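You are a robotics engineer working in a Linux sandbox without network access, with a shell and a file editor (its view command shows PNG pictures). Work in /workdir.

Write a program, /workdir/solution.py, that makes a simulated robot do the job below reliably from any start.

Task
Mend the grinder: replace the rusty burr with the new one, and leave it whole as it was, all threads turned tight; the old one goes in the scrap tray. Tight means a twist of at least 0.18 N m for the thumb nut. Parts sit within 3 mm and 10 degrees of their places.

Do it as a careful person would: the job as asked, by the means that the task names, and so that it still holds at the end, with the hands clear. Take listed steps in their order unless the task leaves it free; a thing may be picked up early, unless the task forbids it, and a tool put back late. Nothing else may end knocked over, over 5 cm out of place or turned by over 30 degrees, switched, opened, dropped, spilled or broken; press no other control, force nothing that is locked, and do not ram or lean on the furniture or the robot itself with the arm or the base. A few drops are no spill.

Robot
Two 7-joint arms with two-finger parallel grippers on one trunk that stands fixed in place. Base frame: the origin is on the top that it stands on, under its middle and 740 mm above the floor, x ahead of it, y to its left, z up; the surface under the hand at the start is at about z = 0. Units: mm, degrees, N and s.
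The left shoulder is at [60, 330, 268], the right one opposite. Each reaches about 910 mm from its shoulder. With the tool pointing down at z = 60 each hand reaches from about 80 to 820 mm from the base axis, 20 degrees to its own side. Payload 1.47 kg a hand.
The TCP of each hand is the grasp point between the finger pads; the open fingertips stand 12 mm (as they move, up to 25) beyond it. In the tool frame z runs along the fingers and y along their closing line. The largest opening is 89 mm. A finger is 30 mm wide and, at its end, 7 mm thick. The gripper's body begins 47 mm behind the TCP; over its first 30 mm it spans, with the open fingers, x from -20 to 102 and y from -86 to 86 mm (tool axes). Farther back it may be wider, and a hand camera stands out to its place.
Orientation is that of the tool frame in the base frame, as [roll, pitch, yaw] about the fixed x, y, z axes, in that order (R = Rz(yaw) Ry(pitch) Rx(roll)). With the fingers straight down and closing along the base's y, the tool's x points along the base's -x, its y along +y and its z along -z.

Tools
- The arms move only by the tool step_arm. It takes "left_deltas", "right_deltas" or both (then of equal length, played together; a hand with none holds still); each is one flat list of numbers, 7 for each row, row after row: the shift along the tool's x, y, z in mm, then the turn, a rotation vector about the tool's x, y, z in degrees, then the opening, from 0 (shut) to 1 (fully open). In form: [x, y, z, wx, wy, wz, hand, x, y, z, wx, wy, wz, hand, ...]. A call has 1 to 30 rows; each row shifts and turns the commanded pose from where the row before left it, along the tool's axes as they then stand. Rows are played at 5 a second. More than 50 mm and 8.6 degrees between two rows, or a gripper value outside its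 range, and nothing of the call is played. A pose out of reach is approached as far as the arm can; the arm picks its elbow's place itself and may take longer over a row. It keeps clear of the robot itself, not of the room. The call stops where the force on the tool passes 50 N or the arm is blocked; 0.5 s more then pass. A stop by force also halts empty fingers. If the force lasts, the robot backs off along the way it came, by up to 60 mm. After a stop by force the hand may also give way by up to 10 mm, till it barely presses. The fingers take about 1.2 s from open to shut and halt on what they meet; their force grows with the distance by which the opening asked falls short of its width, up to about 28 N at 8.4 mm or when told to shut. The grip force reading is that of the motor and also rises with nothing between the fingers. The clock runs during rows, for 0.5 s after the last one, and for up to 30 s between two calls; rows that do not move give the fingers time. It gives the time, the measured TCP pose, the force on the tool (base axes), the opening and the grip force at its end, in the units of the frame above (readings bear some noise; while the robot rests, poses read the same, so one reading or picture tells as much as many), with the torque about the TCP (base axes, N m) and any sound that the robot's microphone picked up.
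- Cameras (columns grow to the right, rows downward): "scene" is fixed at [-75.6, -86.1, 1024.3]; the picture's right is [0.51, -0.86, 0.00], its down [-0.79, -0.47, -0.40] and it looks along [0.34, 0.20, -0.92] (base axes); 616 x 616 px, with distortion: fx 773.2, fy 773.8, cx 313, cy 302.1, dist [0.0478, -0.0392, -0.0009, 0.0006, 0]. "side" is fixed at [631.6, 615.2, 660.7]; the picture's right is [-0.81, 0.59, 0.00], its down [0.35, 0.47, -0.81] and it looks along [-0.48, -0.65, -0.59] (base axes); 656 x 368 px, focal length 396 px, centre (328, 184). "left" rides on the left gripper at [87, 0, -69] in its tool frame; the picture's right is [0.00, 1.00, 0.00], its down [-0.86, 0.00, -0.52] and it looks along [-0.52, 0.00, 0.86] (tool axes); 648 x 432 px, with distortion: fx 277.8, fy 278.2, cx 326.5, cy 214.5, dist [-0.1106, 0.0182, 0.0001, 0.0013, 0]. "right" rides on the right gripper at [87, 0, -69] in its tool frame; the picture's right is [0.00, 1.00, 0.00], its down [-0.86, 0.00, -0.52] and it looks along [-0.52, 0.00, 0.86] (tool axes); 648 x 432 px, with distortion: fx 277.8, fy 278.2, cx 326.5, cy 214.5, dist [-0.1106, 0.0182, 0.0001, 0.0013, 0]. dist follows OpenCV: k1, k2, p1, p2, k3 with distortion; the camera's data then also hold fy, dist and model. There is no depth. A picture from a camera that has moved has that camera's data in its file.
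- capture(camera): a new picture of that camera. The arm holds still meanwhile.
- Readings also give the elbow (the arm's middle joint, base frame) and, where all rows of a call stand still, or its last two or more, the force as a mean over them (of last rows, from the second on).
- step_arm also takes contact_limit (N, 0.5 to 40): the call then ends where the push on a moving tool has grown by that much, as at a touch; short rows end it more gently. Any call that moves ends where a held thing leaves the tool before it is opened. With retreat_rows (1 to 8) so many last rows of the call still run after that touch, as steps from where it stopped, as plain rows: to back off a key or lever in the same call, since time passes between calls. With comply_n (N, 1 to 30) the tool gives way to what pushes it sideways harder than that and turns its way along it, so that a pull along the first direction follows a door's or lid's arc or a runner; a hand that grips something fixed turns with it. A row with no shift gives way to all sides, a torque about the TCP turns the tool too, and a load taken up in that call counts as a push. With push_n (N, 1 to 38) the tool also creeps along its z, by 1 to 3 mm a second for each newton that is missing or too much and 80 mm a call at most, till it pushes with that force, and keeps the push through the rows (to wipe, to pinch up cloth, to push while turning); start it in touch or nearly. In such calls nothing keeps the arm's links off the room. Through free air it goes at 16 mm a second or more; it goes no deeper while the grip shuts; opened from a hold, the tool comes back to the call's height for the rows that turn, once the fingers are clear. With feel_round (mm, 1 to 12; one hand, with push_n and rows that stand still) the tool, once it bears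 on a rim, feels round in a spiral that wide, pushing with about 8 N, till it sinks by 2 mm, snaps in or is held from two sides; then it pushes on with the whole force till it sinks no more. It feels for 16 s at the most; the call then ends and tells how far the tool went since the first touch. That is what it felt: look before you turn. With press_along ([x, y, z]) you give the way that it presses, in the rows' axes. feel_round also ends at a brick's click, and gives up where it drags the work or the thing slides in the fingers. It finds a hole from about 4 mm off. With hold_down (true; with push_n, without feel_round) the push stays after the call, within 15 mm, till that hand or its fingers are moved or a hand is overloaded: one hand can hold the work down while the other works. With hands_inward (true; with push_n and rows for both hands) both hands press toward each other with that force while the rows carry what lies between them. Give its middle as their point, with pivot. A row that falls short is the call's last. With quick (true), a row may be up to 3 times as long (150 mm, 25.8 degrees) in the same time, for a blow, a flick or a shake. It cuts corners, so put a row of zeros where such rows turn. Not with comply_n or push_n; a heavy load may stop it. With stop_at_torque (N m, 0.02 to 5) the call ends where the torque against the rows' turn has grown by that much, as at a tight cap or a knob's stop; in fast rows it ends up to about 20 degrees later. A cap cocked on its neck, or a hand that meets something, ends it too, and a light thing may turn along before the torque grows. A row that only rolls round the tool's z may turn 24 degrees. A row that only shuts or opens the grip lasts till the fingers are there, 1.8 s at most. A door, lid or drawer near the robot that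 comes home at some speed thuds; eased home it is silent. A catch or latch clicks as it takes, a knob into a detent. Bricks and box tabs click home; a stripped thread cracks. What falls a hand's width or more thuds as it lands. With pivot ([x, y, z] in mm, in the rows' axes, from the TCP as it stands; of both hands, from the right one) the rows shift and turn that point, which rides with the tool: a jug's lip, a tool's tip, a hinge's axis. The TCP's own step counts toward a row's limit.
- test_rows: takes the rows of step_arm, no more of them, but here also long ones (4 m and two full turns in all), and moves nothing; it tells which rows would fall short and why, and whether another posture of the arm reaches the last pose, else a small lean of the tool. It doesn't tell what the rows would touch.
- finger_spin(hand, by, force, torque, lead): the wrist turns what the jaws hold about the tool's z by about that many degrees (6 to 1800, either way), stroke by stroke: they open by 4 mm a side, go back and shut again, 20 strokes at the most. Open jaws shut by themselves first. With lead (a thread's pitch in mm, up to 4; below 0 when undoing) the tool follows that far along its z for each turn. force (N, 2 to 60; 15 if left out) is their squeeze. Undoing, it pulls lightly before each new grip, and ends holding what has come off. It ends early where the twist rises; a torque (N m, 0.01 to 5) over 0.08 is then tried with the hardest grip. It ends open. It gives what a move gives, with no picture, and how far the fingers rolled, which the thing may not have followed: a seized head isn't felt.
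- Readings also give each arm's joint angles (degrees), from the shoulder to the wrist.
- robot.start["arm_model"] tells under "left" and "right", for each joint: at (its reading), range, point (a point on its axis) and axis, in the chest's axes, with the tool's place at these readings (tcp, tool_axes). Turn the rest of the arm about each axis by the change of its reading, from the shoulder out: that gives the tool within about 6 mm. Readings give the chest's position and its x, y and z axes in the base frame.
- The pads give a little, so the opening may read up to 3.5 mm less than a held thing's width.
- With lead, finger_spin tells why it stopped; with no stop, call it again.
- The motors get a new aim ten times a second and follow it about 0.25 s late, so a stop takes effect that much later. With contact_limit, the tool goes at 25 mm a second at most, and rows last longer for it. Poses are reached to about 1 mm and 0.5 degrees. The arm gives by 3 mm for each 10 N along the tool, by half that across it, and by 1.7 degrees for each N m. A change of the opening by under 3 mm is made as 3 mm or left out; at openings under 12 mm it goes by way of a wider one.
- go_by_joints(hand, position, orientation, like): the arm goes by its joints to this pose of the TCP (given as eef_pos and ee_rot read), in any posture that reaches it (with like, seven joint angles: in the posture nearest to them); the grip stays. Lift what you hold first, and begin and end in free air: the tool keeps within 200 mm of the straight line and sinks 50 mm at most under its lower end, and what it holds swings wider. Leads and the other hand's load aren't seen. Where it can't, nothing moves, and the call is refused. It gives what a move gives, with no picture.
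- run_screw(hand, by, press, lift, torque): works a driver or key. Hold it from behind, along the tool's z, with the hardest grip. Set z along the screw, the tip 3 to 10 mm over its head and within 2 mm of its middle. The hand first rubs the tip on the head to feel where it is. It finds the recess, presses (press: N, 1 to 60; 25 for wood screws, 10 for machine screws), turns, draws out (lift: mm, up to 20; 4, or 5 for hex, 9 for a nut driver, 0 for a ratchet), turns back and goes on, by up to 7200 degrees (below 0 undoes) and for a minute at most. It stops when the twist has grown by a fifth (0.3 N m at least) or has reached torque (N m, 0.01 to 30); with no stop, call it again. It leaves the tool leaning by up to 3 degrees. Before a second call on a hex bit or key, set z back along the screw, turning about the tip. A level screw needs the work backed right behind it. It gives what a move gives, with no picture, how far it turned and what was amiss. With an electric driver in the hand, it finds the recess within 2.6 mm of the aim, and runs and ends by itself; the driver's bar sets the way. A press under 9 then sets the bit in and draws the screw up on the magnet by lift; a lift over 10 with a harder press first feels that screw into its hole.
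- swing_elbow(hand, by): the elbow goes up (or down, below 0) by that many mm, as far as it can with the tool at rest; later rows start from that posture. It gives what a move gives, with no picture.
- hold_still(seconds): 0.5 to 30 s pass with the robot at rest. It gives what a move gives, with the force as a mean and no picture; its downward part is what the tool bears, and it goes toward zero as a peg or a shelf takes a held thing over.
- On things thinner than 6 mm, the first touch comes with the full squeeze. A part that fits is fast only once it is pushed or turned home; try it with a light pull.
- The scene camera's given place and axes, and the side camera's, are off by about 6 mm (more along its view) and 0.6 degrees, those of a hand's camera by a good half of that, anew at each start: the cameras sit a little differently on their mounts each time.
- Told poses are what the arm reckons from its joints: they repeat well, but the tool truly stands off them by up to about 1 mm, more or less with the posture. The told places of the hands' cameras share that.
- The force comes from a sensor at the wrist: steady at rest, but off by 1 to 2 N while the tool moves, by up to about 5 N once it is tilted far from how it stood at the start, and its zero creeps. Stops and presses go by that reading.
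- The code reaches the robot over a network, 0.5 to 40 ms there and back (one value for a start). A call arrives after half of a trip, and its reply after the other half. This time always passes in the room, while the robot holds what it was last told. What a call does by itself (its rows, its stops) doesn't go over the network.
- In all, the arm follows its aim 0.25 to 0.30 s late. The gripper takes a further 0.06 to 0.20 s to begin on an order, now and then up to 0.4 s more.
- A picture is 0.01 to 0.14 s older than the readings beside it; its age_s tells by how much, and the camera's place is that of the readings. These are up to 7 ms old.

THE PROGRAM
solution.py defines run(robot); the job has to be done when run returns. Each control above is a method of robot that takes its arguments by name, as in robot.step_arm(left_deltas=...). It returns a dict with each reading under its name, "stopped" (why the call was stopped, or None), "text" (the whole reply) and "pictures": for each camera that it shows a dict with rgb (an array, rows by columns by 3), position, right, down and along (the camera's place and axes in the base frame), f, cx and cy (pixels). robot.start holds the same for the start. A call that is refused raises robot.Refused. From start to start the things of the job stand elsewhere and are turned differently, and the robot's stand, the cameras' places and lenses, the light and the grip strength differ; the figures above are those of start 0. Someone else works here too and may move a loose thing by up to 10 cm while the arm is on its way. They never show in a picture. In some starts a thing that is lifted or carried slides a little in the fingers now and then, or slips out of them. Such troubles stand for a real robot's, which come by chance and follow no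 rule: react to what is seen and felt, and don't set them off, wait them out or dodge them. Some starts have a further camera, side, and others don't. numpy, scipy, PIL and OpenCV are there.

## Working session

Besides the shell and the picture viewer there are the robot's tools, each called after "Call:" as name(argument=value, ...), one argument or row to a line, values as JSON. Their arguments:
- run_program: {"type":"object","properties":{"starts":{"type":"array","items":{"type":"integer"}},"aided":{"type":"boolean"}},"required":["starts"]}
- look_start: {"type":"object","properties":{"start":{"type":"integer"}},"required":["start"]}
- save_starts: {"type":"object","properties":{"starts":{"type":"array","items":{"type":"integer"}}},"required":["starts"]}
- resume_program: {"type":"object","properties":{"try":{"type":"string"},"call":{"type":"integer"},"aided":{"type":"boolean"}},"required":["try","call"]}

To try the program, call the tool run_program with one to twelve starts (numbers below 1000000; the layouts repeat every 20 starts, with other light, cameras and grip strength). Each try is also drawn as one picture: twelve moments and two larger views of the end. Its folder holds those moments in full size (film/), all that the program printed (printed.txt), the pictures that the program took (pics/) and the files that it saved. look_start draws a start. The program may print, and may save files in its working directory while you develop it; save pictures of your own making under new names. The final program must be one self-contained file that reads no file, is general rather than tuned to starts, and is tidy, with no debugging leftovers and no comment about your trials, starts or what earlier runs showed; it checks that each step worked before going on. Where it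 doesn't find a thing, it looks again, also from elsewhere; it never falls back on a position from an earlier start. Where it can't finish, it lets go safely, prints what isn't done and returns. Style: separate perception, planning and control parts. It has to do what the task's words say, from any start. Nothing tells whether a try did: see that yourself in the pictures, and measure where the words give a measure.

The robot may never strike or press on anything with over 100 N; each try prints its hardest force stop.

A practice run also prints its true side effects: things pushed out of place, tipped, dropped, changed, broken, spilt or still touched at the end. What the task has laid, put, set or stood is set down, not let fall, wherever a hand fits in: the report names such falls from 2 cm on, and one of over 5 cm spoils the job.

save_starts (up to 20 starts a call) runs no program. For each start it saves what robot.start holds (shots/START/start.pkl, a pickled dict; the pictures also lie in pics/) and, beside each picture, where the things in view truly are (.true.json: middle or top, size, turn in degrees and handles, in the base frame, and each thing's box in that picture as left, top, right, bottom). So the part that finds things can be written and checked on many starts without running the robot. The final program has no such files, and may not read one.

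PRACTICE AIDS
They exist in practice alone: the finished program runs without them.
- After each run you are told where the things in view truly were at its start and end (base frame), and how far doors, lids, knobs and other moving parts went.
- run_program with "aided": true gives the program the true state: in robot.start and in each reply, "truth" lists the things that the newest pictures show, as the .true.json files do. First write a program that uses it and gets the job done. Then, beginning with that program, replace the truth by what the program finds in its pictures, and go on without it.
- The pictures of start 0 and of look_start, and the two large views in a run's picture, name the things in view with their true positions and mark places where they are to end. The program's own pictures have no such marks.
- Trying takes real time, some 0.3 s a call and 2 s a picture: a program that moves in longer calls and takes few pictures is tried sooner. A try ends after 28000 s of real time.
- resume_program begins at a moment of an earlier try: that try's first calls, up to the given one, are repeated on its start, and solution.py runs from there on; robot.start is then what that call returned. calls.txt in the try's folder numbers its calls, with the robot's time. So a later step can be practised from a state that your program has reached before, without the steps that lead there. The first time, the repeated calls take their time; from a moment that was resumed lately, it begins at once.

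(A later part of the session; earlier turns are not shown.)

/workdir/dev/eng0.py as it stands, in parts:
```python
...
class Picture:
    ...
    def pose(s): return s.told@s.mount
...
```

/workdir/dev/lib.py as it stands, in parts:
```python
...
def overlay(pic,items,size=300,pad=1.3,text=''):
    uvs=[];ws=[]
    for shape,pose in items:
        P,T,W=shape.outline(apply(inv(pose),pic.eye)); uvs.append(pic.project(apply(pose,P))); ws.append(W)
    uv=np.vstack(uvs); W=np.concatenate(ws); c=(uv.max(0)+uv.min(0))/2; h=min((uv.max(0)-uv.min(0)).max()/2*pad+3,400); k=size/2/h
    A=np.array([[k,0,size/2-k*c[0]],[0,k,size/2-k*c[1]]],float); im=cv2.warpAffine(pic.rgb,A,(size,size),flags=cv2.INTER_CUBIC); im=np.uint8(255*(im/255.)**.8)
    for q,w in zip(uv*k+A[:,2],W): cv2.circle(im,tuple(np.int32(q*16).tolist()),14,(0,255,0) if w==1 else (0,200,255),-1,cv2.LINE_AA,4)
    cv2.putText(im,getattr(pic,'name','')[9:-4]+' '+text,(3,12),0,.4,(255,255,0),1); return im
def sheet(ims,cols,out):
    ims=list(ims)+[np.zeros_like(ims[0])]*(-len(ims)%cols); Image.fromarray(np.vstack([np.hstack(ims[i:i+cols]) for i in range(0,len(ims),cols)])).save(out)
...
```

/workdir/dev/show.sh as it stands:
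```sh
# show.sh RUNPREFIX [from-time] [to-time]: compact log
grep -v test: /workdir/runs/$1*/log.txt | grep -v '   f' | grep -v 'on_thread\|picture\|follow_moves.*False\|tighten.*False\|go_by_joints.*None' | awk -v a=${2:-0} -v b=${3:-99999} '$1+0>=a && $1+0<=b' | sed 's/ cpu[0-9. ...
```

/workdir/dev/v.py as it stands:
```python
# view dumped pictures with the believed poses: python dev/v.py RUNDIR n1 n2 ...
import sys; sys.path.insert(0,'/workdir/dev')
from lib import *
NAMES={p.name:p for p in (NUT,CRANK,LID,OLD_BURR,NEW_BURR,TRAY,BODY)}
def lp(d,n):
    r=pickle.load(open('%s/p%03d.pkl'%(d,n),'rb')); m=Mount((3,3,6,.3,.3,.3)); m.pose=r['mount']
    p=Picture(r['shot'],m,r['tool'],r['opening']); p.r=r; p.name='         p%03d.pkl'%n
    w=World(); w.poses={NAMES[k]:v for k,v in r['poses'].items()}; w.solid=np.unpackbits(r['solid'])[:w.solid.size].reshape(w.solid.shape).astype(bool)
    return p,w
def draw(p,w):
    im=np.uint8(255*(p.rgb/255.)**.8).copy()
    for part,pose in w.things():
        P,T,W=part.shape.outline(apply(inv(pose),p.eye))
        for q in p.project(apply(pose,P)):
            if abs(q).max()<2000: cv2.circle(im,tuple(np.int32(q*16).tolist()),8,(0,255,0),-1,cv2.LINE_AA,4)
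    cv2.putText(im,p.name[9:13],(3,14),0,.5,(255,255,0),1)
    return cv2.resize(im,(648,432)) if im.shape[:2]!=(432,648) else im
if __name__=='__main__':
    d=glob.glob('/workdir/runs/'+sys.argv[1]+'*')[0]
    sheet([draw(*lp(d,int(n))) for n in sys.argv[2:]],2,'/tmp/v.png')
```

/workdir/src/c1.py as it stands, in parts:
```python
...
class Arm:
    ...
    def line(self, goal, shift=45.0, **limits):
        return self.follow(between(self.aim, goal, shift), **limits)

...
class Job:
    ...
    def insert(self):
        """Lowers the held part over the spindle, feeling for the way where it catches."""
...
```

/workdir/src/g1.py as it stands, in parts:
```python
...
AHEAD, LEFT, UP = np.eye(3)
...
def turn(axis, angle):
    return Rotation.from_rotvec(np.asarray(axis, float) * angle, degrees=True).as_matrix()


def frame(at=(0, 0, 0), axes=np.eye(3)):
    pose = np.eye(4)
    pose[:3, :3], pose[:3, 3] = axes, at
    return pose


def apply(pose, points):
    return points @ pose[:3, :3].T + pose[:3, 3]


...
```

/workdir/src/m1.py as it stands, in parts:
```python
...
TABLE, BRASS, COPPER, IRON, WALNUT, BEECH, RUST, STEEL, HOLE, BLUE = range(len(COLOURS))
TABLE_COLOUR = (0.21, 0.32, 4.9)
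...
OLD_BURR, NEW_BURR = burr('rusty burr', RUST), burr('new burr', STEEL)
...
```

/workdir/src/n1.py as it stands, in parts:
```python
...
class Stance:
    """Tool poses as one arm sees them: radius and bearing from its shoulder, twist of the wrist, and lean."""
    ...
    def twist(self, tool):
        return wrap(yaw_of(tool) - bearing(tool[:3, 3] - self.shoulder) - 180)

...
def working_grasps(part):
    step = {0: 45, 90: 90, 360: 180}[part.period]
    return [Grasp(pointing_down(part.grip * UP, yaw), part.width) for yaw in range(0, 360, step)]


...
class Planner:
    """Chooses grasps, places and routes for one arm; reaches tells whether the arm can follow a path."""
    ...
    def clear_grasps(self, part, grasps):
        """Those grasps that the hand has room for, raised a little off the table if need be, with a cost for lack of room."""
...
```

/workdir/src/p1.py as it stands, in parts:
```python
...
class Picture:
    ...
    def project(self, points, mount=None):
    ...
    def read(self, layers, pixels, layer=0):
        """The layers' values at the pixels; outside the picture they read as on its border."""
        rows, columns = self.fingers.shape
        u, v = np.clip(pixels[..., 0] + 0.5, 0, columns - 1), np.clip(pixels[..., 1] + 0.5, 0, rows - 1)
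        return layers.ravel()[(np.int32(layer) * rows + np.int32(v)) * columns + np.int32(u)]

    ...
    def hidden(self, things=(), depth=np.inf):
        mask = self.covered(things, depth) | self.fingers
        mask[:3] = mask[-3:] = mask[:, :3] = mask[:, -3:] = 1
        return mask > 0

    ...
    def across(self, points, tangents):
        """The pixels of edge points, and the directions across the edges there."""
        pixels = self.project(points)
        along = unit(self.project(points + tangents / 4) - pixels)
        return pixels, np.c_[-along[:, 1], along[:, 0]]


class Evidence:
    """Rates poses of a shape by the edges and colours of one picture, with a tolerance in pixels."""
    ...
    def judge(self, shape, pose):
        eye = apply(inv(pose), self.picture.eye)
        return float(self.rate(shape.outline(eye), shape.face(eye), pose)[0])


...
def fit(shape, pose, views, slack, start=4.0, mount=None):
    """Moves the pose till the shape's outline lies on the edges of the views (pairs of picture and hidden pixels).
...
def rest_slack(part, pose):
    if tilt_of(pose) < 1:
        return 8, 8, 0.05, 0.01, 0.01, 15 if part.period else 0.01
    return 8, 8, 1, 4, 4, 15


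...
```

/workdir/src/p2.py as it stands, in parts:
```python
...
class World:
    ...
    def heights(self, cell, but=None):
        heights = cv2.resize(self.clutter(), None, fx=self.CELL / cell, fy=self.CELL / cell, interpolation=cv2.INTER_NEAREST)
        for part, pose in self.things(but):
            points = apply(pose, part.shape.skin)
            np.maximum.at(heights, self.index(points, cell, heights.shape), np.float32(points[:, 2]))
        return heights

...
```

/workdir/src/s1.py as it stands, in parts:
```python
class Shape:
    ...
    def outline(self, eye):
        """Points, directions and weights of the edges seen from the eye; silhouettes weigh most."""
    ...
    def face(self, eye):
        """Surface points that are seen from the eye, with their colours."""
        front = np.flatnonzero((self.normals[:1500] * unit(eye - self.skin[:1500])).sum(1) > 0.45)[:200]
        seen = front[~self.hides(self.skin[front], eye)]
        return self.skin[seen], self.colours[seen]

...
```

Call:
run_program(
  starts=[22,23,24,25,26,27,28,29],
  aided=true,
)

```text
start 22: the program ran to its end; ended at 566 s after 693 calls; force stops 0; side effects: none; picture: runs/026_start22/film.png
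truly, at the start (base frame, mm): new burr middle [87.0, 222.0, 28.0], turned 141.0 degrees; hopper lid middle [220.0, 270.0, 132.0], turned -90.0 degrees; grinder crank middle [220.0, 229.0, 170.0], turned -90.0 degrees; thumb nut middle [220.0, 270.0, 174.0], turned -90.0 degrees; scrap tray top [270.0, -40.0, 4.0], turned -90.0 degrees; scrap tray middle [270.0, -40.0, 14.0], turned -90.0 degrees; grinder leaflet middle [576.0, 212.0, 133.0], turned -98.0 degrees; grounds drawer middle [205.0, 270.0, 24.0], slid to 0.0 (shut 0.0, open 60.0)
truly, at the end (base frame, mm): new burr middle [220.0, 269.0, 94.0], turned 0.0 degrees; hopper lid middle [220.0, 270.0, 132.0], turned -90.0 degrees; grinder crank middle [218.0, 230.0, 170.0], turned -93.0 degrees; thumb nut middle [220.0, 270.0, 174.0], turned 68.0 degrees; rusty burr middle [269.0, -37.0, 32.0], turned -121.0 degrees; scrap tray top [270.0, -40.0, 4.0], turned -90.0 degrees; scrap tray middle [270.0, -40.0, 14.0], turned -90.0 degrees
truly, parts that move: grounds drawer slides from 0 (shut) to 60 (open) mm: 0 at the start, 0 to 0 on the way, 0 at the end
thumb nut: it slipped from the fingers
Done: the new burr is in, the thumb nut is tight and the rusty burr is in the scrap tray.
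t 566 real 820 cpu 39 pics 32 tests 343

start 23: the program ran to its end; ended at 524 s after 415 calls; force stops 0; side effects: none; picture: runs/026_start23/film.png
truly, at the start (base frame, mm): new burr middle [345.0, -3.0, 28.0], turned 38.0 degrees; hopper lid middle [270.0, 120.0, 132.0], turned -90.0 degrees; grinder crank middle [270.0, 79.0, 170.0], turned -90.0 degrees; thumb nut middle [270.0, 120.0, 174.0], turned -90.0 degrees; scrap tray top [209.0, -38.0, 4.0], turned 20.0 degrees; grinder leaflet middle [612.0, 162.0, 133.0], turned -87.0 degrees
truly, at the end (base frame, mm): new burr middle [270.0, 120.0, 94.0], turned -93.0 degrees; hopper lid middle [270.0, 121.0, 132.0], turned -90.0 degrees; grinder crank middle [268.0, 80.0, 170.0], turned -93.0 degrees; thumb nut middle [270.0, 120.0, 174.0], turned -169.0 degrees; rusty burr middle [212.0, -33.0, 32.0], turned -101.0 degrees; scrap tray top [209.0, -38.0, 4.0], turned 20.0 degrees; scrap tray middle [209.0, -38.0, 14.0], turned 20.0 degrees; grounds drawer middle [255.0, 120.0, 24.0], slid to 0.0 (shut 0.0, open 60.0)
truly, parts that move: grounds drawer slides from 0 (shut) to 60 (open) mm: 0 at the start, 0 to 0 on the way, 0 at the end
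new burr: it slipped from the fingers
lid: it is not where it was
Done: the new burr is in, the thumb nut is tight and the rusty burr is in the scrap tray.
t 524 real 632 cpu 40 pics 34 tests 109

start 24: the program ran to its end; ended at 522 s after 425 calls; force stops 0; side effects: none; picture: runs/026_start24/film.png
truly, at the start (base frame, mm): new burr middle [387.0, 89.0, 28.0], turned -70.0 degrees; hopper lid middle [220.0, 170.0, 132.0], turned -90.0 degrees; grinder crank middle [220.0, 129.0, 170.0], turned -90.0 degrees; thumb nut middle [220.0, 170.0, 174.0], turned -90.0 degrees; scrap tray top [270.0, -140.0, 4.0], turned -90.0 degrees; grounds drawer middle [205.0, 170.0, 24.0], slid to 0.0 (shut 0.0, open 60.0); grinder leaflet middle [570.0, 44.0, 133.0], turned -93.0 degrees
truly, at the end (base frame, mm): new burr middle [380.0, 90.0, 28.0], turned -30.0 degrees; hopper lid middle [380.0, 208.0, 18.0], turned -30.0 degrees; grinder crank middle [160.0, 30.0, 20.0], turned 150.0 degrees; thumb nut middle [321.0, 28.0, 10.0], turned 165.0 degrees; rusty burr middle [267.0, -139.0, 32.0], turned -120.0 degrees; scrap tray top [270.0, -140.0, 4.0], turned -90.0 degrees; grinder leaflet middle [570.0, 44.0, 133.0], turned -93.0 degrees; grounds drawer middle [205.0, 170.0, 24.0], slid to 0.0 (shut 0.0, open 60.0); scrap tray middle [270.0, -140.0, 14.0], turned -90.0 degrees
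truly, parts that move: grounds drawer slides from 0 (shut) to 60 (open) mm: 0 at the start, 0 to 0 on the way, 0 at the end
Stopped: the new burr cannot be brought to its place. Not done: fit the new burr; fit the lid; fit the crank; fit the thumb nut.
t 522 real 606 cpu 52 pics 55 tests 91

start 25: the program ran to its end; ended at 420 s after 387 calls; force stops 1, the hardest at 50 N; side effects: none; picture: runs/026_start25/film.png
truly, at the start (base frame, mm): new burr middle [289.0, 107.0, 28.0], turned 135.0 degrees; hopper lid middle [220.0, 270.0, 132.0], turned -90.0 degrees; grinder crank middle [220.0, 229.0, 170.0], turned -90.0 degrees; thumb nut middle [220.0, 270.0, 174.0], turned -90.0 degrees; scrap tray top [270.0, -40.0, 4.0], turned -90.0 degrees; grinder leaflet middle [498.0, 150.0, 133.0], turned -96.0 degrees; scrap tray middle [270.0, -40.0, 14.0], turned -90.0 degrees; grounds drawer middle [205.0, 270.0, 24.0], slid to 0.0 (shut 0.0, open 60.0)
truly, at the end (base frame, mm): new burr middle [220.0, 270.0, 94.0], turned 91.0 degrees; hopper lid middle [219.0, 270.0, 132.0], turned -90.0 degrees; grinder crank middle [220.0, 227.0, 166.0], turned -90.0 degrees; thumb nut middle [220.0, 270.0, 180.0], turned -6.0 degrees; rusty burr middle [268.0, -36.0, 32.0], turned -120.0 degrees; scrap tray top [270.0, -40.0, 4.0], turned -90.0 degrees; grounds drawer middle [205.0, 270.0, 24.0], slid to 0.0 (shut 0.0, open 60.0); grinder leaflet middle [498.0, 150.0, 133.0], turned -96.0 degrees; scrap tray middle [270.0, -40.0, 14.0], turned -90.0 degrees
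truly, parts that move: grounds drawer slides from 0 (shut) to 60 (open) mm: 0 at the start, 0 to 0 on the way, 0 at the end
new burr: it is not where it was
thumb nut: the arm was stopped (out of reach)
Stopped: the arm was stopped (out of reach). Not done: fit the thumb nut.
t 420 real 537 cpu 36 pics 29 tests 132

start 26: the program ran to its end; ended at 412 s after 341 calls; force stops 0; side effects: none; picture: runs/026_start26/film.png
truly, at the start (base frame, mm): new burr middle [362.0, 110.0, 28.0], turned 128.0 degrees; hopper lid middle [270.0, 270.0, 132.0], turned -90.0 degrees; grinder crank middle [270.0, 229.0, 170.0], turned -90.0 degrees; thumb nut middle [270.0, 270.0, 174.0], turned -90.0 degrees; scrap tray top [320.0, -40.0, 4.0], turned -90.0 degrees; porch pitcher middle [660.0, -262.0, 69.0], turned -90.0 degrees
truly, at the end (base frame, mm): new burr middle [270.0, 270.0, 94.0], turned -180.0 degrees; hopper lid middle [269.0, 270.0, 132.0], turned -90.0 degrees; grinder crank middle [268.0, 230.0, 170.0], turned -93.0 degrees; thumb nut middle [270.0, 270.0, 174.0], turned 18.0 degrees; rusty burr middle [318.0, -36.0, 32.0], turned -120.0 degrees; scrap tray top [320.0, -40.0, 4.0], turned -90.0 degrees; scrap tray middle [320.0, -40.0, 14.0], turned -90.0 degrees; grinder leaflet middle [580.0, 191.0, 133.0], turned -79.0 degrees; grounds drawer middle [255.0, 270.0, 24.0], slid to 0.0 (shut 0.0, open 60.0)
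truly, parts that move: grounds drawer slides from 0 (shut) to 60 (open) mm: 0 at the start, 0 to 0 on the way, 0 at the end
Done: the new burr is in, the thumb nut is tight and the rusty burr is in the scrap tray.
t 412 real 525 cpu 28 pics 21 tests 97

start 27: the program ran to its end; ended at 494 s after 375 calls; force stops 0; side effects: none; picture: runs/026_start27/film.png
truly, at the start (base frame, mm): new burr middle [342.0, -24.0, 28.0], turned -63.0 degrees; hopper lid middle [270.0, 70.0, 132.0], turned -90.0 degrees; grinder crank middle [270.0, 29.0, 170.0], turned -90.0 degrees; thumb nut middle [270.0, 70.0, 174.0], turned -90.0 degrees; scrap tray top [320.0, -240.0, 4.0], turned -90.0 degrees; scrap tray middle [320.0, -240.0, 14.0], turned -90.0 degrees; grinder leaflet middle [541.0, 113.0, 133.0], turned -100.0 degrees; grounds drawer middle [255.0, 70.0, 24.0], slid to 0.0 (shut 0.0, open 60.0)
truly, at the end (base frame, mm): new burr middle [270.0, 69.0, 94.0], turned 0.0 degrees; hopper lid middle [269.0, 70.0, 132.0], turned -90.0 degrees; grinder crank middle [268.0, 30.0, 170.0], turned -93.0 degrees; thumb nut middle [270.0, 70.0, 174.0], turned 174.0 degrees; rusty burr middle [319.0, -233.0, 32.0], turned -145.0 degrees; scrap tray top [320.0, -240.0, 4.0], turned -90.0 degrees; scrap tray middle [320.0, -240.0, 14.0], turned -90.0 degrees; grounds drawer middle [255.0, 70.0, 24.0], slid to 0.0 (shut 0.0, open 60.0)
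truly, parts that move: grounds drawer slides from 0 (shut) to 60 (open) mm: 0 at the start, 0 to 0 on the way, 0 at the end
thumb nut: it slipped from the fingers
Done: the new burr is in, the thumb nut is tight and the rusty burr is in the scrap tray.
t 494 real 610 cpu 29 pics 26 tests 101

start 28: the program ran to its end; ended at 776 s after 915 calls; force stops 1, the hardest at 50 N; side effects: none; picture: runs/026_start28/film.png
truly, at the start (base frame, mm): new burr middle [328.0, 22.0, 28.0], turned -88.0 degrees; hopper lid middle [220.0, 70.0, 132.0], turned -90.0 degrees; grinder crank middle [220.0, 29.0, 170.0], turned -90.0 degrees; thumb nut middle [220.0, 70.0, 174.0], turned -90.0 degrees; scrap tray top [270.0, -240.0, 4.0], turned -90.0 degrees; grinder leaflet middle [482.0, 28.0, 133.0], turned -93.0 degrees; scrap tray middle [270.0, -240.0, 14.0], turned -90.0 degrees; grounds drawer middle [205.0, 70.0, 24.0], slid to 0.0 (shut 0.0, open 60.0)
truly, at the end (base frame, mm): new burr middle [220.0, 70.0, 94.0], turned -180.0 degrees; hopper lid middle [220.0, 70.0, 132.0], turned -91.0 degrees; grinder crank middle [220.0, 30.0, 170.0], turned -90.0 degrees; thumb nut middle [220.0, 70.0, 174.0], turned -135.0 degrees; rusty burr middle [270.0, -235.0, 32.0], turned -147.0 degrees; scrap tray top [270.0, -240.0, 4.0], turned -90.0 degrees; scrap tray middle [270.0, -240.0, 14.0], turned -90.0 degrees; grinder leaflet middle [491.0, 20.0, 133.0], turned -91.0 degrees; grounds drawer middle [205.0, 70.0, 24.0], slid to 0.0 (shut 0.0, open 60.0)
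truly, parts that move: grounds drawer slides from 0 (shut) to 60 (open) mm: 0 at the start, 0 to 0 on the way, 0 at the end
new burr: neither hand can get at it
new burr: the arm was stopped (stopped in row 28 (right hand): the force on the tool passed its limit at 50 N (the readings are from after the stop); the commanded pose is now the measured one)
Done: the new burr is in, the thumb nut is tight and the rusty burr is in the scrap tray.
t 776 real 1113 cpu 96 pics 64 tests 540

start 29: the program ran to its end; ended at 542 s after 471 calls; force stops 0; side effects: none; picture: runs/026_start29/film.png
truly, at the start (base frame, mm): new burr middle [382.0, 133.0, 28.0], turned 164.0 degrees; hopper lid middle [270.0, 120.0, 132.0], turned -90.0 degrees; grinder crank middle [270.0, 79.0, 170.0], turned -90.0 degrees; thumb nut middle [270.0, 120.0, 174.0], turned -90.0 degrees; scrap tray top [314.0, -73.0, 4.0], turned -26.0 degrees; grinder leaflet middle [569.0, 146.0, 133.0], turned -77.0 degrees; grounds drawer middle [255.0, 120.0, 24.0], slid to 0.0 (shut 0.0, open 60.0)
truly, at the end (base frame, mm): new burr middle [390.0, 40.0, 13.0], turned -90.0 degrees; hopper lid middle [329.0, 279.0, 18.0], turned -90.0 degrees; grinder crank middle [150.0, -60.0, 20.0], turned -90.0 degrees; thumb nut middle [151.0, 51.0, 14.0], turned 94.0 degrees; rusty burr middle [318.0, -72.0, 32.0], turned -116.0 degrees; scrap tray top [314.0, -73.0, 4.0], turned -26.0 degrees; grinder leaflet middle [569.0, 146.0, 133.0], turned -77.0 degrees; scrap tray middle [314.0, -73.0, 14.0], turned -26.0 degrees; grounds drawer middle [255.0, 120.0, 24.0], slid to 0.0 (shut 0.0, open 60.0)
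truly, parts that move: grounds drawer slides from 0 (shut) to 60 (open) mm: 0 at the start, 0 to 0 on the way, 0 at the end
thumb nut: it slipped from the fingers
new burr: it slipped from the fingers
Stopped: the new burr cannot be brought to its place. Not done: fit the new burr; fit the lid; fit the crank; fit the thumb nut.
t 542 real 611 cpu 62 pics 60 tests 100
```

```bash
cd /workdir; bash dev/show.sh 026_start24 | grep 'new burr' | grep -v ' 520 ' | tail -42 | head -14| cut -c1-190; echo; bash dev/show.sh 026_start29 | grep 'new burr' | grep -v ' 520 ' | grep -A16 'pick new' | head -34 | cut -c1-190
```

```text
 287.9 pick new burr Plan(aside hold[0 0 61.5 y-150 l0] n20) -> True
 298.7 confirm new burr pic25 [380.6 89.8 0 y60 t0] -> [381.7 90.3 0 y60 t0] 0.74 true-seen [-0.7 -0.3 -0.1] yaw -30 tilt 0
 298.7 plan new burr seat [380.6 90.1 106 y90 t180] -> Plan(aside hold[0 0 61.5 y-60 l0] n20)
 305.4 confirm new burr pic26 [381.7 90.3 0 y60 t0] -> [380.7 89.3 0 y59 t0] 0.63 true-seen [ 0.3  0.7 -0.1] yaw -30 tilt 0
 309.6 pick new burr Plan(aside hold[0 0 61.5 y-60 l0] n20) -> True
 319.8 confirm new burr pic28 [380.6 89.8 0 y60 t0] -> [380.6 89.7 0 y60 t0] 0.68 true-seen [ 0.4  0.3 -0.1] yaw -30 tilt 0
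 319.8 plan new burr seat [380.5 89.8 106.5 y180 t180] -> Plan(aside hold[0 0 61.5 y-150 l0] n20)
 326.1 confirm new burr pic29 [380.6 89.7 0 y60 t0] -> [381.7 90.7 0 y60 t0] 0.73 true-seen [-0.7 -0.7 -0.1] yaw -30 tilt 0
 331.7 pick new burr Plan(aside hold[0 0 61.5 y-150 l0] n20) -> True
 342.2 confirm new burr pic31 [380.6 89.8 0 y60 t0] -> [381.4 90 0 y60 t0] 0.73 true-seen [-0.4 -1.  -0.1] yaw -30 tilt 0
 342.2 plan new burr seat [380.6 90.7 106.2 y90 t180] -> Plan(aside hold[0 0 61.5 y-60 l0] n20)
 348.9 confirm new burr pic32 [381.4 90 0 y60 t0] -> [380.3 88.9 0 y60 t0] 0.66 true-seen [ 0.7  0.1 -0.1] yaw -30 tilt 0
 354.8 pick new burr Plan(aside hold[0 0 61.5 y-60 l0] n20) -> True
 364.9 confirm new burr pic34 [380.6 89.8 0 y60 t0] -> [380.3 89.4 0 y59 t0] 0.66 true-seen [ 0.7  0.6 -0.1] yaw -31 tilt 0

 245.4 pick new burr Plan(aside hold[0 2.4 61.3 y90 l8] n19) -> True
 259.4 confirm new burr pic19 [389.7 38.6 0 y60 t0] -> [389.7 39.9 0 y60 t0] 0.53 true-seen [ 0.3  2.1 -0.1] yaw 151 tilt 0
 259.4 plan new burr seat [381.9 43.1 105.9 y-30 t172] -> Plan(aside hold[0 0 61.5 y-45 l0] n37)
 270 confirm new burr pic20 [389.7 39.9 0 y60 t0] -> [387.2 40 0 y61 t0] 0.55 true-seen [ 2.8  2.  -0.1] yaw 151 tilt 0
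 274.7 pick new burr Plan(aside hold[0 0 61.5 y-45 l0] n37) -> True
 288 confirm new burr pic22 [409.7 18.6 0 y-30 t0] -> [409.9 18.7 0 y-24 t0] 0.66 true-seen [ 1.1  0.3 -0.1] yaw 67 tilt 0
 288 plan new burr seat [409.9 18 107.5 y105 t180] -> Plan(aside hold[-2.4 -0.6 61.3 y15 l8] n17)
 294.3 confirm new burr pic23 [409.9 18.7 0 y-24 t0] -> [408.7 17.8 0 y-23 t0] 0.65 true-seen [ 2.3  1.2 -0.1] yaw 67 tilt 0
 301.2 pick new burr Plan(aside hold[-2.4 -0.6 61.3 y15 l8] n17) -> True
 311.7 confirm new burr pic25 [409.7 38.6 0 y-0 t0] -> [409.8 38.9 0 y-1 t0] 0.60 true-seen [ 3.2  1.1 -0.1] yaw 89 tilt 0
 311.7 plan new burr seat [401.2 36.4 105.8 y-165 t172] -> Plan(aside hold[-2.4 -0.6 61.3 y15 l8] n1)
 314.7 confirm new burr pic26 [409.8 38.9 0 y-1 t0] -> [409.9 38.9 0 y-1 t0] 0.58 true-seen [ 3.1  1.1 -0.1] yaw 89 tilt 0
 321.5 pick new burr Plan(aside hold[-2.4 -0.6 61.3 y15 l8] n1) -> True
 331.2 confirm new burr pic28 [409.7 38.6 0 y-0 t0] -> [409.2 39.1 0 y0 t0] 0.59 true-seen [ 2.8  1.9 -0.1] yaw 90 tilt 0
 331.2 plan new burr seat [400.7 36.2 105.2 y-165 t172] -> Plan(aside hold[-2.4 -0.6 61.3 y15 l8] n1)
 334.3 confirm new burr pic29 [409.2 39.1 0 y0 t0] -> [409.3 39.1 0 y-0 t0] 0.61 true-seen [ 2.7  1.9 -0.1] yaw 90 tilt 0
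 341.3 pick new burr Plan(aside hold[-2.4 -0.6 61.3 y15 l8] n1) -> True
 350.9 confirm new burr pic31 [409.7 38.6 0 y0 t0] -> [410.3 39.3 0 y-0 t0] 0.63 true-seen [ 2.7  1.7 -0.1] yaw 90 tilt 0
 350.9 plan new burr seat [401.1 36.3 106 y-165 t172] -> Plan(aside hold[-2.4 -0.6 61.3 y15 l8] n1)
 354.2 confirm new burr pic32 [410.3 39.3 0 y-0 t0] -> [410.4 39.2 0 y0 t0] 0.59 true-seen [ 2.6  1.8 -0.1] yaw 90 tilt 0
 359.6 pick new burr Plan(aside hold[-2.4 -0.6 61.3 y15 l8] n1) -> True
 369.3 confirm new burr pic34 [409.7 38.6 0 y0 t0] -> [410.6 38.9 0 y-0 t0] 0.61 true-seen [ 2.4  2.1 -0.1] yaw 90 tilt 0
 369.3 plan new burr seat [401.7 36.5 106.2 y-165 t172] -> Plan(aside hold[-2.4 -0.6 61.3 y15 l8] n1)
 372.4 confirm new burr pic35 [410.6 38.9 0 y-0 t0] -> [410.8 38.9 0 y0 t0] 0.62 true-seen [ 2.2  2.1 -0.1] yaw 90 tilt 0
 378.4 pick new burr Plan(aside hold[-2.4 -0.6 61.3 y15 l8] n1) -> True
 388 confirm new burr pic37 [409.7 38.6 0 y-0 t0] -> [409.7 38.7 0 y4 t0] 0.62 true-seen [ 2.3  1.3 -0.1] yaw 94 tilt 0
 388 plan new burr seat [400.9 36.3 106.6 y-165 t172] -> Plan(aside hold[-2.4 0 61.3 y0 l8] n4)
 391.4 confirm new burr pic38 [409.7 38.7 0 y4 t0] -> [409.5 39.1 0 y3 t0] 0.58 true-seen [ 2.5  0.9 -0.1] yaw 94 tilt 0
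 397.4 pick new burr Plan(aside hold[-2.4 0 61.3 y0 l8] n4) -> True
 407.7 confirm new burr pic40 [409.7 38.6 0 y-0 t0] -> [410.7 38.6 0 y0 t0] 0.62 true-seen [ 2.3  1.4 -0.1] yaw 90 tilt 0
 407.7 plan new burr seat [401.2 38.6 106 y-180 t172] -> Plan(aside hold[-2.4 -0.6 61.3 y15 l8] n4)
 411.4 confirm new burr pic41 [410.7 38.6 0 y0 t0] -> [410.5 38.5 0 y0 t0] 0.62 true-seen [ 2.5  1.5 -0.1] yaw 90 tilt 0
 418.1 pick new burr Plan(aside hold[-2.4 -0.6 61.3 y15 l8] n4) -> True
 427.8 confirm new burr pic43 [409.7 38.6 0 y-0 t0] -> [410.1 38.4 0 y0 t0] 0.61 true-seen [ 2.9  1.6 -0.1] yaw 90 tilt 0
```

```bash
cd /workdir && grep -v test: runs/026_start25/log.txt | tail -22 | cut -c1-210;  grep test: runs/026_start25/log.txt | tail -4 | cut -c1-210; echo; bash dev/show.sh 026_start28 | grep -v ' 520 ' | grep -v 'confirm\|sightings\|carry\|lower' | sed -n '16,60p' | cut -c1-170
```

```text
 402.2    f1  [218.5 269.9 212.4 y45 l0] err [-0.4 -0.3 -0.6] F [ 0.  -0.1 -0.7] Tz -0.01 w 26.6  true-believed [1.  1.5 0.7] tilt 0 yaw 45.0
 403.4    f3 {'contact_limit': 4} [218.6 270.1 204.6 y45 l0] err [-0.3 -0.1 -0.4] F [ 0.1  0.2 -0.9] Tz 0.0 w 26.6  true-believed [0.9 1.3 1.5] tilt 0 yaw 45.0
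 408.8    f2 {'push_n': 6, 'feel_round': 5} [218.5 268.6 195.9 y45 l1] err [-0.4 -1.6 -9.1] F [-0.2 -0.5  0.7] Tz 0.0 w 26.6 stopped in row 2 (right hand): it sank and bears again, or is held fro true-believed 
 409.6    f1  [218.5 268.6 195.9 y45 l1] err [0.  0.  0.3] F [-0.2 -0.1  0.3] Tz 0.0 w 26.6  true-believed [1.  1.  1.3] tilt 0 yaw 45.0
 410.8    f4 {'stop_at_torque': 0.25} [218.1 269.8 195.9 y-1 l1] err [-0.4  1.2  0.6] F [-1.1  3.1 -1.2] Tz 0.03 w 26.6  true-believed [1.3 0.3 1.3] tilt 0 yaw -1.0
 410.8 start_thread 60 150 RAISED Mishap('the arm was stopped (out of reach)')
 411.7    f2  [218.1 269.9 196.1 y-1 l1] err [  0.    0.1 -16.9] F [  0.   16.  -26.8] Tz 0.01 w 26.6  true-believed [1.3 0.3 1.1] tilt 0 yaw -1.0
 413.0    f9  [218.1 269.8 202.6 y-1 l1] err [-80.  139.6 102.6] F [-0.6 -0.7  2.9] Tz 0.02 w 26.6 stopped in row 3 (right hand): the force on the tool passed its limit  true-believed [ 1.3  0.4 -5.4] tilt 0 ya
 413.0 carry aside RAISED Mishap('the arm was stopped (stopped in row 3 (right hand): the force on the tool passed its limit at 50 N (the readings are from after the stop); the commanded pose is now the measure
 413.0 lower aside RAISED Mishap('the arm was stopped (stopped in row 3 (right hand): the force on the tool passed its limit at 50 N (the readings are from after the stop); the commanded pose is now the measure
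 413.0 set_down aside RAISED Mishap('the arm was stopped (stopped in row 3 (right hand): the force on the tool passed its limit at 50 N (the readings are from after the stop); the commanded pose is now the meas
 413.9    f45 {'contact_limit': 4} [218.1 269.8 202.6 y-1 l1] err [  0.    0.  178.1] F [-0.8 -2.1  5.9] Tz 0.02 w 26.6  true-believed [ 1.3  0.4 -5.4] tilt 0 yaw -2.0
 413.9 free_hand RAISED Mishap('the arm was stopped (out of reach)')
 414.7    f1  [218.1 269.8 202.7 y-1 l1] err [  0.    0.  -10.3] F [ -0.1   5.8 -10.5] Tz -0.03 w 26.6  true-believed [ 1.4  0.4 -5.5] tilt 0 yaw -1.0
 416.3    f9  [256.0 217.6 221.5 y-1 l1] err [-42.1  87.4 121.5] F [-0.2  0.  -0.8] Tz -0.01 w 0.0 stopped in row 4 (right hand): the held thing left the tool; the comma true-believed [-36.7  52.6 -24.3] tilt 0
 416.3 carry aside RAISED Mishap('it slipped from the fingers')
 416.3 lower aside RAISED Mishap('it slipped from the fingers')
 416.3 set_down aside RAISED Mishap('it slipped from the fingers')
 417.9    f1  [255.6 217.8 221.3 y-0 l1] err [-0.4  0.2 -0.2] F [-0.4 -0.2 -0.4] Tz 0.0 w 44.4  
 419.1    f3  [255.3 218.1 252.0 y-0 l1] err [-1.   0.2  0.5] F [-0.2 -0.1 -0.6] Tz -0.01 w 44.4  
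 419.1 free_hand -> None cpu0.3
 420.1    f2  [256.3 217.8 330.2 y-1 l1] err [ 0.  -0.1  0.2] F [ 0.2  0.3 -0.5] Tz -0.01 w 44.4  
 397.7       test:  10, 11, 12, 13, 14, 15, 16, 17, 18, 19, 20, 21, 22, 23, 24 (row 2: the arm would meet the other arm; short by 0.0 mm and 4.0 degrees; another posture of the arm reaches the las
 397.7       test:  10, 11, 12, 13, 14, 15, 16, 17, 18, 19, 20, 21, 22, 23, 24 (row 2: the arm would meet the other arm; short by 0.0 mm and 4.0 degrees; another posture of the arm reaches the las
 397.7       test:  10, 11, 12, 13, 14, 15, 16, 17, 18, 19, 20, 21, 22, 23, 24 (row 2: the arm would meet the other arm; short by 0.0 mm and 3.0 degrees; another posture of the arm reaches the las
 397.7       test:  10, 11, 12, 13, 14, 15, 16, 17, 18, 19, 20, 21, 22, 23, 24 (row 2: the arm would meet the other arm; short by 0.0 mm and 3.0 degrees; another posture of the arm reaches the las

 203.7 plan rusty burr tray [300.1 249.1 90.2 y60 t180] -> Plan(tray hold[0 0 68.5 y-0 l0] n10)
 211.5 pick rusty burr Plan(tray hold[0 0 68.5 y-0 l0] n10) -> True
 226.8 set_down tray -> None
 226.8 plan new burr seat [270.7 -235.3 117.7 y33 t180] -> None
 240 swap_arms -> None
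 255.5 calibrate -> (pic15 pic16 pic17)
 255.5 plan new burr aside [220.2 69.4 250 y-8 t180] -> None
 267.2 swap_arms -> None
 268.4 free_hand -> None
 305.1 reconcile new burr (pic21 pic22 pic23) ([326.8 20.4 0 y89 t0] [375.4 7.2 17 y-14 t99] [329.8 27.9 15.7 y75 t96]) -> (0.42 [327.5 20.2 0 y91 t0])
 305.1 examine new burr [328.6 20.6 0 y9 t0] -> False
 319 reconcile new burr (pic24 pic25 pic26) ([490 -205.2 16.7 y-15 t98] [480.9 -190.6 16.8 y103 t98] [448 -142.1 17.7 y118 t100]) -> (0.26 [505.4 -200.9 15.3 y-10 t96])
 319 examine new burr [458.8 -203.8 16.7 y-131 t98] -> False
 343.1 reconcile new burr (pic28 pic29 pic30) ([524.5 -99.8 13.5 y91 t92] [570.2 -174 15.5 y2 t96] [511.7 -172.5 16.6 y175 t98]) -> (0.26 [567.2 -177.8 13.3 y13 t91])
 343.1 examine new burr [503.9 -151.8 16 y-153 t97] -> False
 354.7 reconcile new burr (pic31 pic32 pic33) ([415.7 193.5 14.6 y67 t94] [414.4 169.7 16 y-73 t97] [396.9 180.9 17 y-175 t99]) -> (0.40 [396.7 182.4 18 y179 t101])
 354.7 examine new burr [404.7 135.2 16.4 y-105 t98] -> False
 380.3 reconcile new burr (pic35 pic36 pic37) ([560.7 -179.9 16.4 y-12 t98] [505.5 -134 16.3 y70 t97] [504.8 -180.8 0 y65 t0]) -> (0.33 [568.8 -176.7 12.4 y178 t90])
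 380.3 examine new burr [552.5 -134.3 16.4 y60 t98] -> False
 407.8 reconcile new burr (pic39 pic40 pic41) ([508 294.5 16.2 y-4 t97] [449.5 282.2 16.1 y-179 t97] [527.3 297.7 17.2 y-113 t99]) -> (0.26 [498.9 249.9 12.1 y100 t89])
 407.8 examine new burr [480.5 295.1 15.9 y-159 t97] -> False
 434.9 reconcile new burr (pic43 pic44 pic45) ([454.5 6.7 17.7 y-127 t100] [442.5 69.3 16.8 y149 t98] [481.7 32.6 16.7 y-83 t98]) -> (0.30 [462.6 2.6 16.4 y-108 t98])
 434.9 examine new burr [483.8 51.1 14.7 y-18 t94] -> False
 448 examine new burr [510.1 -81.7 16.4 y84 t97] RAISED Mishap('the arm was stopped (stopped in row 28 (right hand): the force on the tool passed its limit at 50 N (the r
 448 find new burr RAISED Mishap('the arm was stopped (stopped in row 28 (right hand): the force on the tool passed its limit at 50 N (the readings are from after the sto
 449.1 free_hand -> None
 483 reconcile new burr (pic49 pic50 pic51) ([327 20.9 0 y4 t0] [335.5 25.1 16.2 y24 t97] [321.4 27.9 15 y112 t95]) -> (0.59 [327.2 20.6 0 y92 t0])
 483 examine new burr [328.1 20.9 0 y7 t0] -> True
 483 find new burr -> None
 483 plan new burr seat [285.6 -34.7 134.9 y-47 t180] -> Plan(aside hold[-7.1 0 60 y0 l24] n15)
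 495.1 pick new burr Plan(aside hold[-7.1 0 60 y0 l24] n15) -> True
 514 set_down aside -> None
 514 plan new burr seat [315.1 -70.6 100.7 y-180 t156] -> Plan(aside hold[-2.4 -0.6 61.3 y15 l8] n5)
 524.8 pick new burr Plan(aside hold[-2.4 -0.6 61.3 y15 l8] n5) -> True
 535.2 set_down aside -> None
 535.2 plan new burr seat [311.8 -52.8 105.4 y-165 t172] -> Plan(seat hold[0 0 68 y-90 l0] n21)
 546 pick new burr Plan(seat hold[0 0 68 y-90 l0] n21) -> True
 562.6 insert -> None
 562.6 plan lid seat [220.2 69.8 249.4 y90 t180] -> Plan(seat hold[0 0 46 y-45 l0] n10)
 571.4 pick lid Plan(seat hold[0 0 46 y-45 l0] n10) -> True
 596 sighting_on_spindle lid pic60 -> (0.70 [220.7 69 114.4 y-90 t0])
 596 insert -> None
 596 plan crank seat [219.2 67.6 250.1 y44 t180] -> Plan(seat hold[0 0 27 y-0 l0] n14)
 606.1 pick crank Plan(seat hold[0 0 27 y-0 l0] n14) -> True
 622.9 sighting_on_spindle crank pic62 -> (0.53 [220.1 70.1 149.9 y-90 t1])
```

```bash
cd /workdir && cat >> dev/v.py <<'EOF'
def mapim(w,scale=1.0):
    h=w.heights(2.5); im=cv2.applyColorMap(np.uint8(np.clip(h/320,0,1)**.5*255),cv2.COLORMAP_TURBO)[...,::-1].copy(); im[h==0]=255
    im=np.ascontiguousarray(im[::-1,::-1])
    for x in range(0,800,100): cv2.line(im,(0,im.shape[0]-int((x+100)/2.5)),(8,im.shape[0]-int((x+100)/2.5)),(0,0,0),1)
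    for y in range(-600,700,100): cv2.line(im,(im.shape[1]-int((y+700)/2.5),0),(im.shape[1]-int((y+700)/2.5),16 if y==0 else 8),(0,0,0),1)
    return cv2.resize(im,(648,432),interpolation=cv2.INTER_NEAREST)
EOF
cat > /tmp/x.py <<'EOF'
import sys; sys.path.insert(0,'/workdir/dev')
from v import *
ims=[]
for d,n,m in (('runs/026_start24',26,2),('runs/026_start29',26,2),('runs/026_start28',14,2)):
    p,w=lp(d,n); ims+=[mapim(w),draw(lp(d,m)[0],w)]
    if NEW_BURR in w.poses:
        pl=Planner(w,Stance((60,-330)),lambda p:True); g=pl.clear_grasps(NEW_BURR,working_grasps(NEW_BURR)); print(d,len(g),[ (c,round(pl.stance.twist(w.poses[NEW_BURR]@x.hold))) for c,x in g])
sheet(ims,2,'/tmp/v.png')
EOF
python /tmp/x.py
```

```text
runs/026_start24 0 []
runs/026_start29 0 []
runs/026_start28 0 []
```

View /tmp/v.png

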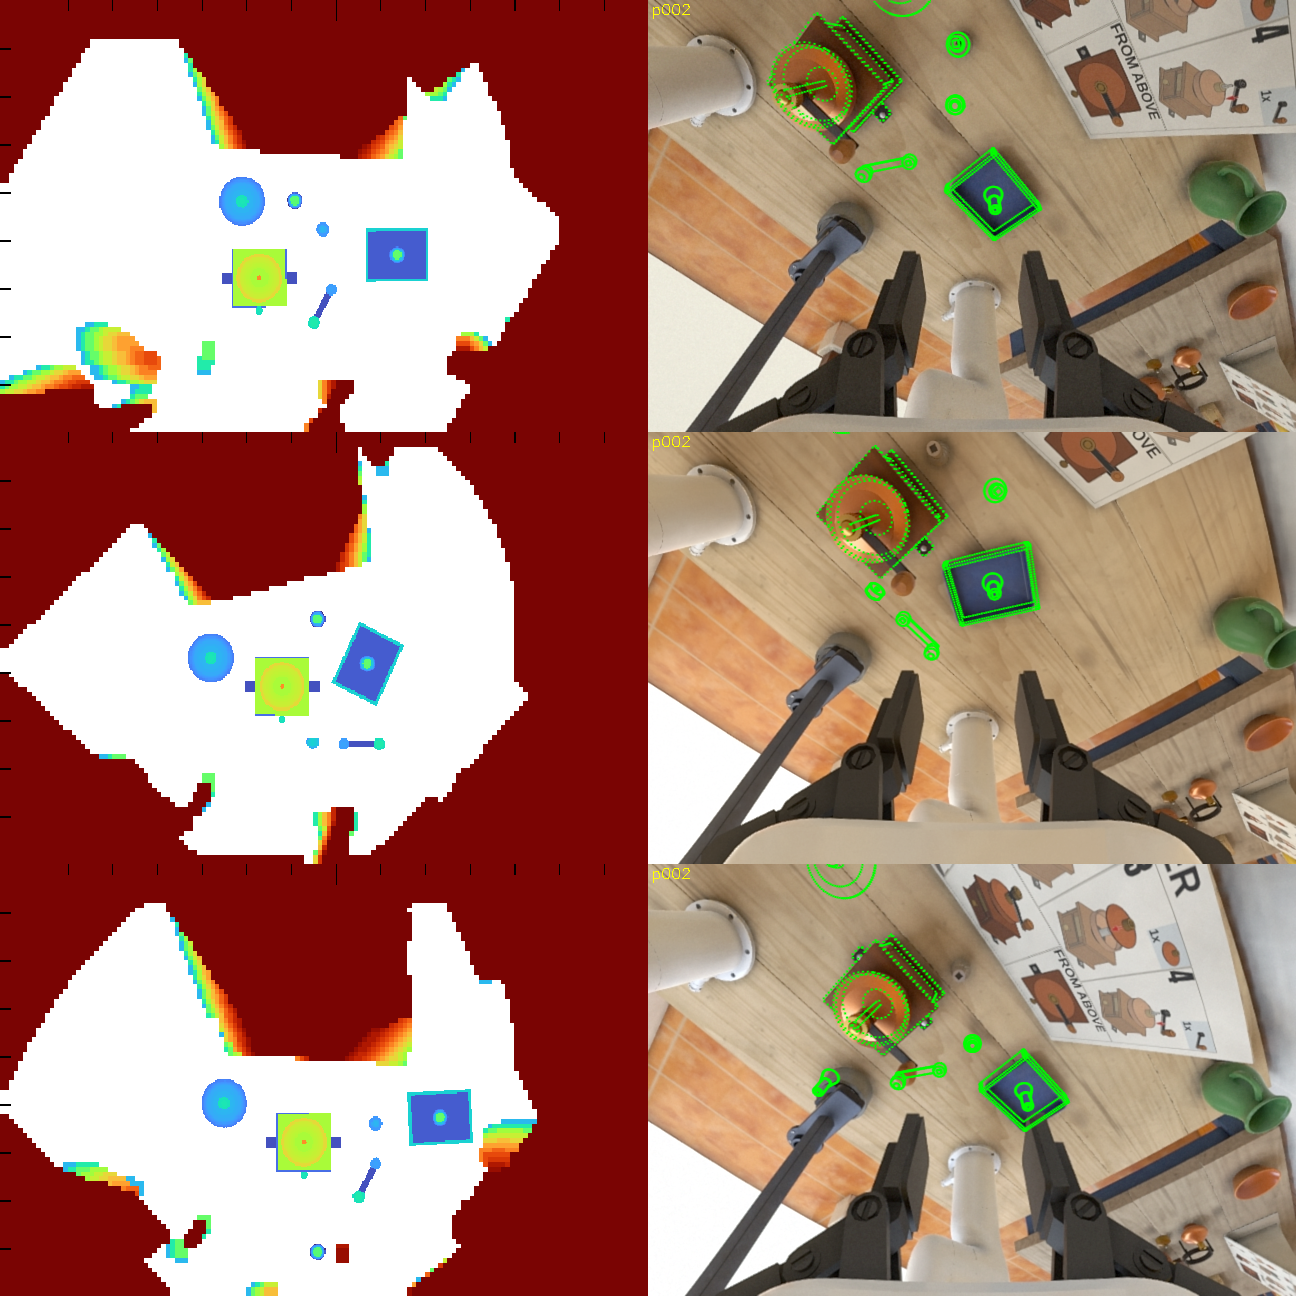

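```bash
cd /workdir && cat > /tmp/x.py <<'EOF'
import sys; sys.path.insert(0,'/workdir/dev')
from v import *
ims=[]
def parts(p,hid,shape,pose):
    E=Evidence(p,hid,1); eye=apply(inv(pose),p.eye)
    skin,col=shape.face(eye); px=p.project(np.float32(apply(pose,skin))); al=p.read(E.likeness,px,col)
    red, green, blue = cv2.split(np.log(np.float32(cv2.GaussianBlur(p.rgb, (0, 0), 0.8)) + 8)); hues = np.dstack([red - green, green - blue, green])
    some, table = hues[::3, ::3].reshape(-1, 3), np.float32(TABLE_COLOUR)
    for width in (1.6, 1.0, 0.7):
        near = some[(abs(some - table) < width * np.array([0.1, 0.14, 0.5])).all(1)]; table = np.median(near, 0) if len(near) > 200 else table
    px=np.clip(np.int32(px),0,np.array(hid.shape[::-1])-1); h=(hues[px[:,1],px[:,0]]-table)[col==STEEL]
    P_,T_,W_=shape.outline(eye); _,ac=p.across(apply(pose,P_),T_@pose[:3,:3].T); d=np.round(np.degrees(np.arctan2(ac[:,1],ac[:,0]))/22.5)%8
    e=p.read(E.contours,p.project(apply(pose,P_)),d)
    return 'r%.2f e%.2f c%.2f h%.2f'%(E.judge(shape,pose),e@W_/W_.sum(),al[col==STEEL].mean(),al[col==HOLE].mean()),h.mean(0).round(2),h.std(0).round(2),table.round(2)
d='runs/026_start28'
for n in (2,3,4,5,6,21,22,23,49,50,51):
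    p,w=lp(d,n); pose=frame((327.5,21,0),turn(UP,2)); hid=p.hidden(); pose=fit(NEW_BURR.shape,pose,[(p,hid)],rest_slack(NEW_BURR,pose))
    t=parts(p,hid,NEW_BURR.shape,pose); print(n,*t); ims.append(overlay(p,[(NEW_BURR.shape,pose)],215,pad=1.6,text=t[0][:5]))
sheet(ims,6,'/tmp/v.png')
EOF
python /tmp/x.py; grep -v test: runs/026_start28/log.txt | awk '$1>434 && $1<450' | cut -c1-200 | tail -8; grep -h -A12 leaflet shots/8/pics/*scene.true.json | tr -d ' \n' | cut -c1-400
```

```text
2 r0.55 e0.69 c0.78 h0.84 [ 0.03 -0.03 -0.51] [0.03 0.07 0.15] [0.13 0.22 5.04]
3 r0.27 e0.58 c0.37 h0.93 [ 0.07  0.07 -0.63] [0.03 0.06 0.17] [0.13 0.22 5.11]
4 r0.18 e0.41 c0.48 h0.32 [ 0.03  0.01 -0.54] [0.03 0.05 0.28] [0.16 0.25 5.02]
5 r0.14 e0.39 c0.25 h0.84 [ 0.2   0.72 -0.39] [0.15 0.61 0.18] [0.16 0.25 5.04]
6 r0.21 e0.55 c0.30 h0.79 [ 0.19  0.15 -0.53] [0.17 0.17 0.17] [0.14 0.23 5.14]
21 r0.29 e0.61 c0.34 h0.98 [ 0.06  0.09 -0.5 ] [0.02 0.11 0.26] [0.14 0.23 5.02]
22 r0.27 e0.44 c0.72 h0.25 [-0.02 -0.08 -0.4 ] [0.03 0.04 0.22] [0.15 0.24 4.91]
23 r0.72 e0.74 c0.99 h0.89 [-0.02 -0.07 -0.28] [0.02 0.04 0.12] [0.15 0.24 5.02]
49 r0.71 e0.76 c0.92 h0.94 [ 0.01 -0.07 -0.4 ] [0.03 0.06 0.2 ] [0.14 0.23 5.  ]
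50 r0.44 e0.56 c0.73 h0.94 [ 0.01 -0.   -0.37] [0.03 0.11 0.24] [0.16 0.25 4.96]
51 r0.66 e0.68 c0.99 h0.93 [-0.02 -0.07 -0.29] [0.03 0.04 0.13] [0.15 0.24 4.99]
 434.9 examine new burr [483.8 51.1 14.7 y-18 t94] -> False cpu1.6
 434.9 picture 46
 434.9 sightings new burr pic46 [-8.6 38.8 -0. ] 600 -> ((0.54 [498.1 -128.1 18.7 y-91 t102]) (0.53 [510.1 -81.7 16.4 y84 t97]) (0.53 [496.6 -26.5 15.7 y102 t96])) cpu5.4
 448.0    f28  [514.4 -98.0 277.5 y157 l3] err [  7.   11.5 107.5] F [-0.7  0.5  1.1] Tz 0.02 w 50.7 stopped in row 28 (right hand): the force on the tool passed its limit 
 448.0 examine new burr [510.1 -81.7 16.4 y84 t97] RAISED Mishap('the arm was stopped (stopped in row 28 (right hand): the force on the tool passed its limit at 50 N (the readings are from after the s
 448.0 find new burr RAISED Mishap('the arm was stopped (stopped in row 28 (right hand): the force on the tool passed its limit at 50 N (the readings are from after the stop); the commanded pose is no
 449.1    f3  [512.3 -100.9 304.3 y156 l3] err [-0.6 -2.  -3.1] F [-0.2  0.5  0. ] Tz 0.01 w 44.0  
 449.1 free_hand -> None cpu0.0
{"time_s":0.0,"things":[{"name":"newburr","centre":[328.0,22.0,28.0],"size":[33.0,33.0,56.0],"yaw":-88.0,"tilt":0,"foot_top_z":[0.0,56.0],"box":[195,296,220,320]},{"name":"hopperlid","centre":[220.0,70.0,132.0],"size":[100.0,100.0,36.0],"yaw":-90.0,"tilt":0,"foot_top_z":[114.0,150.0],"box":[210,330,295,415]},{"name":"grindercrank","centre":[220.0,29.0,170.0],"size":[104.0,25.0,40.0],"yaw":-90.0,"t
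```

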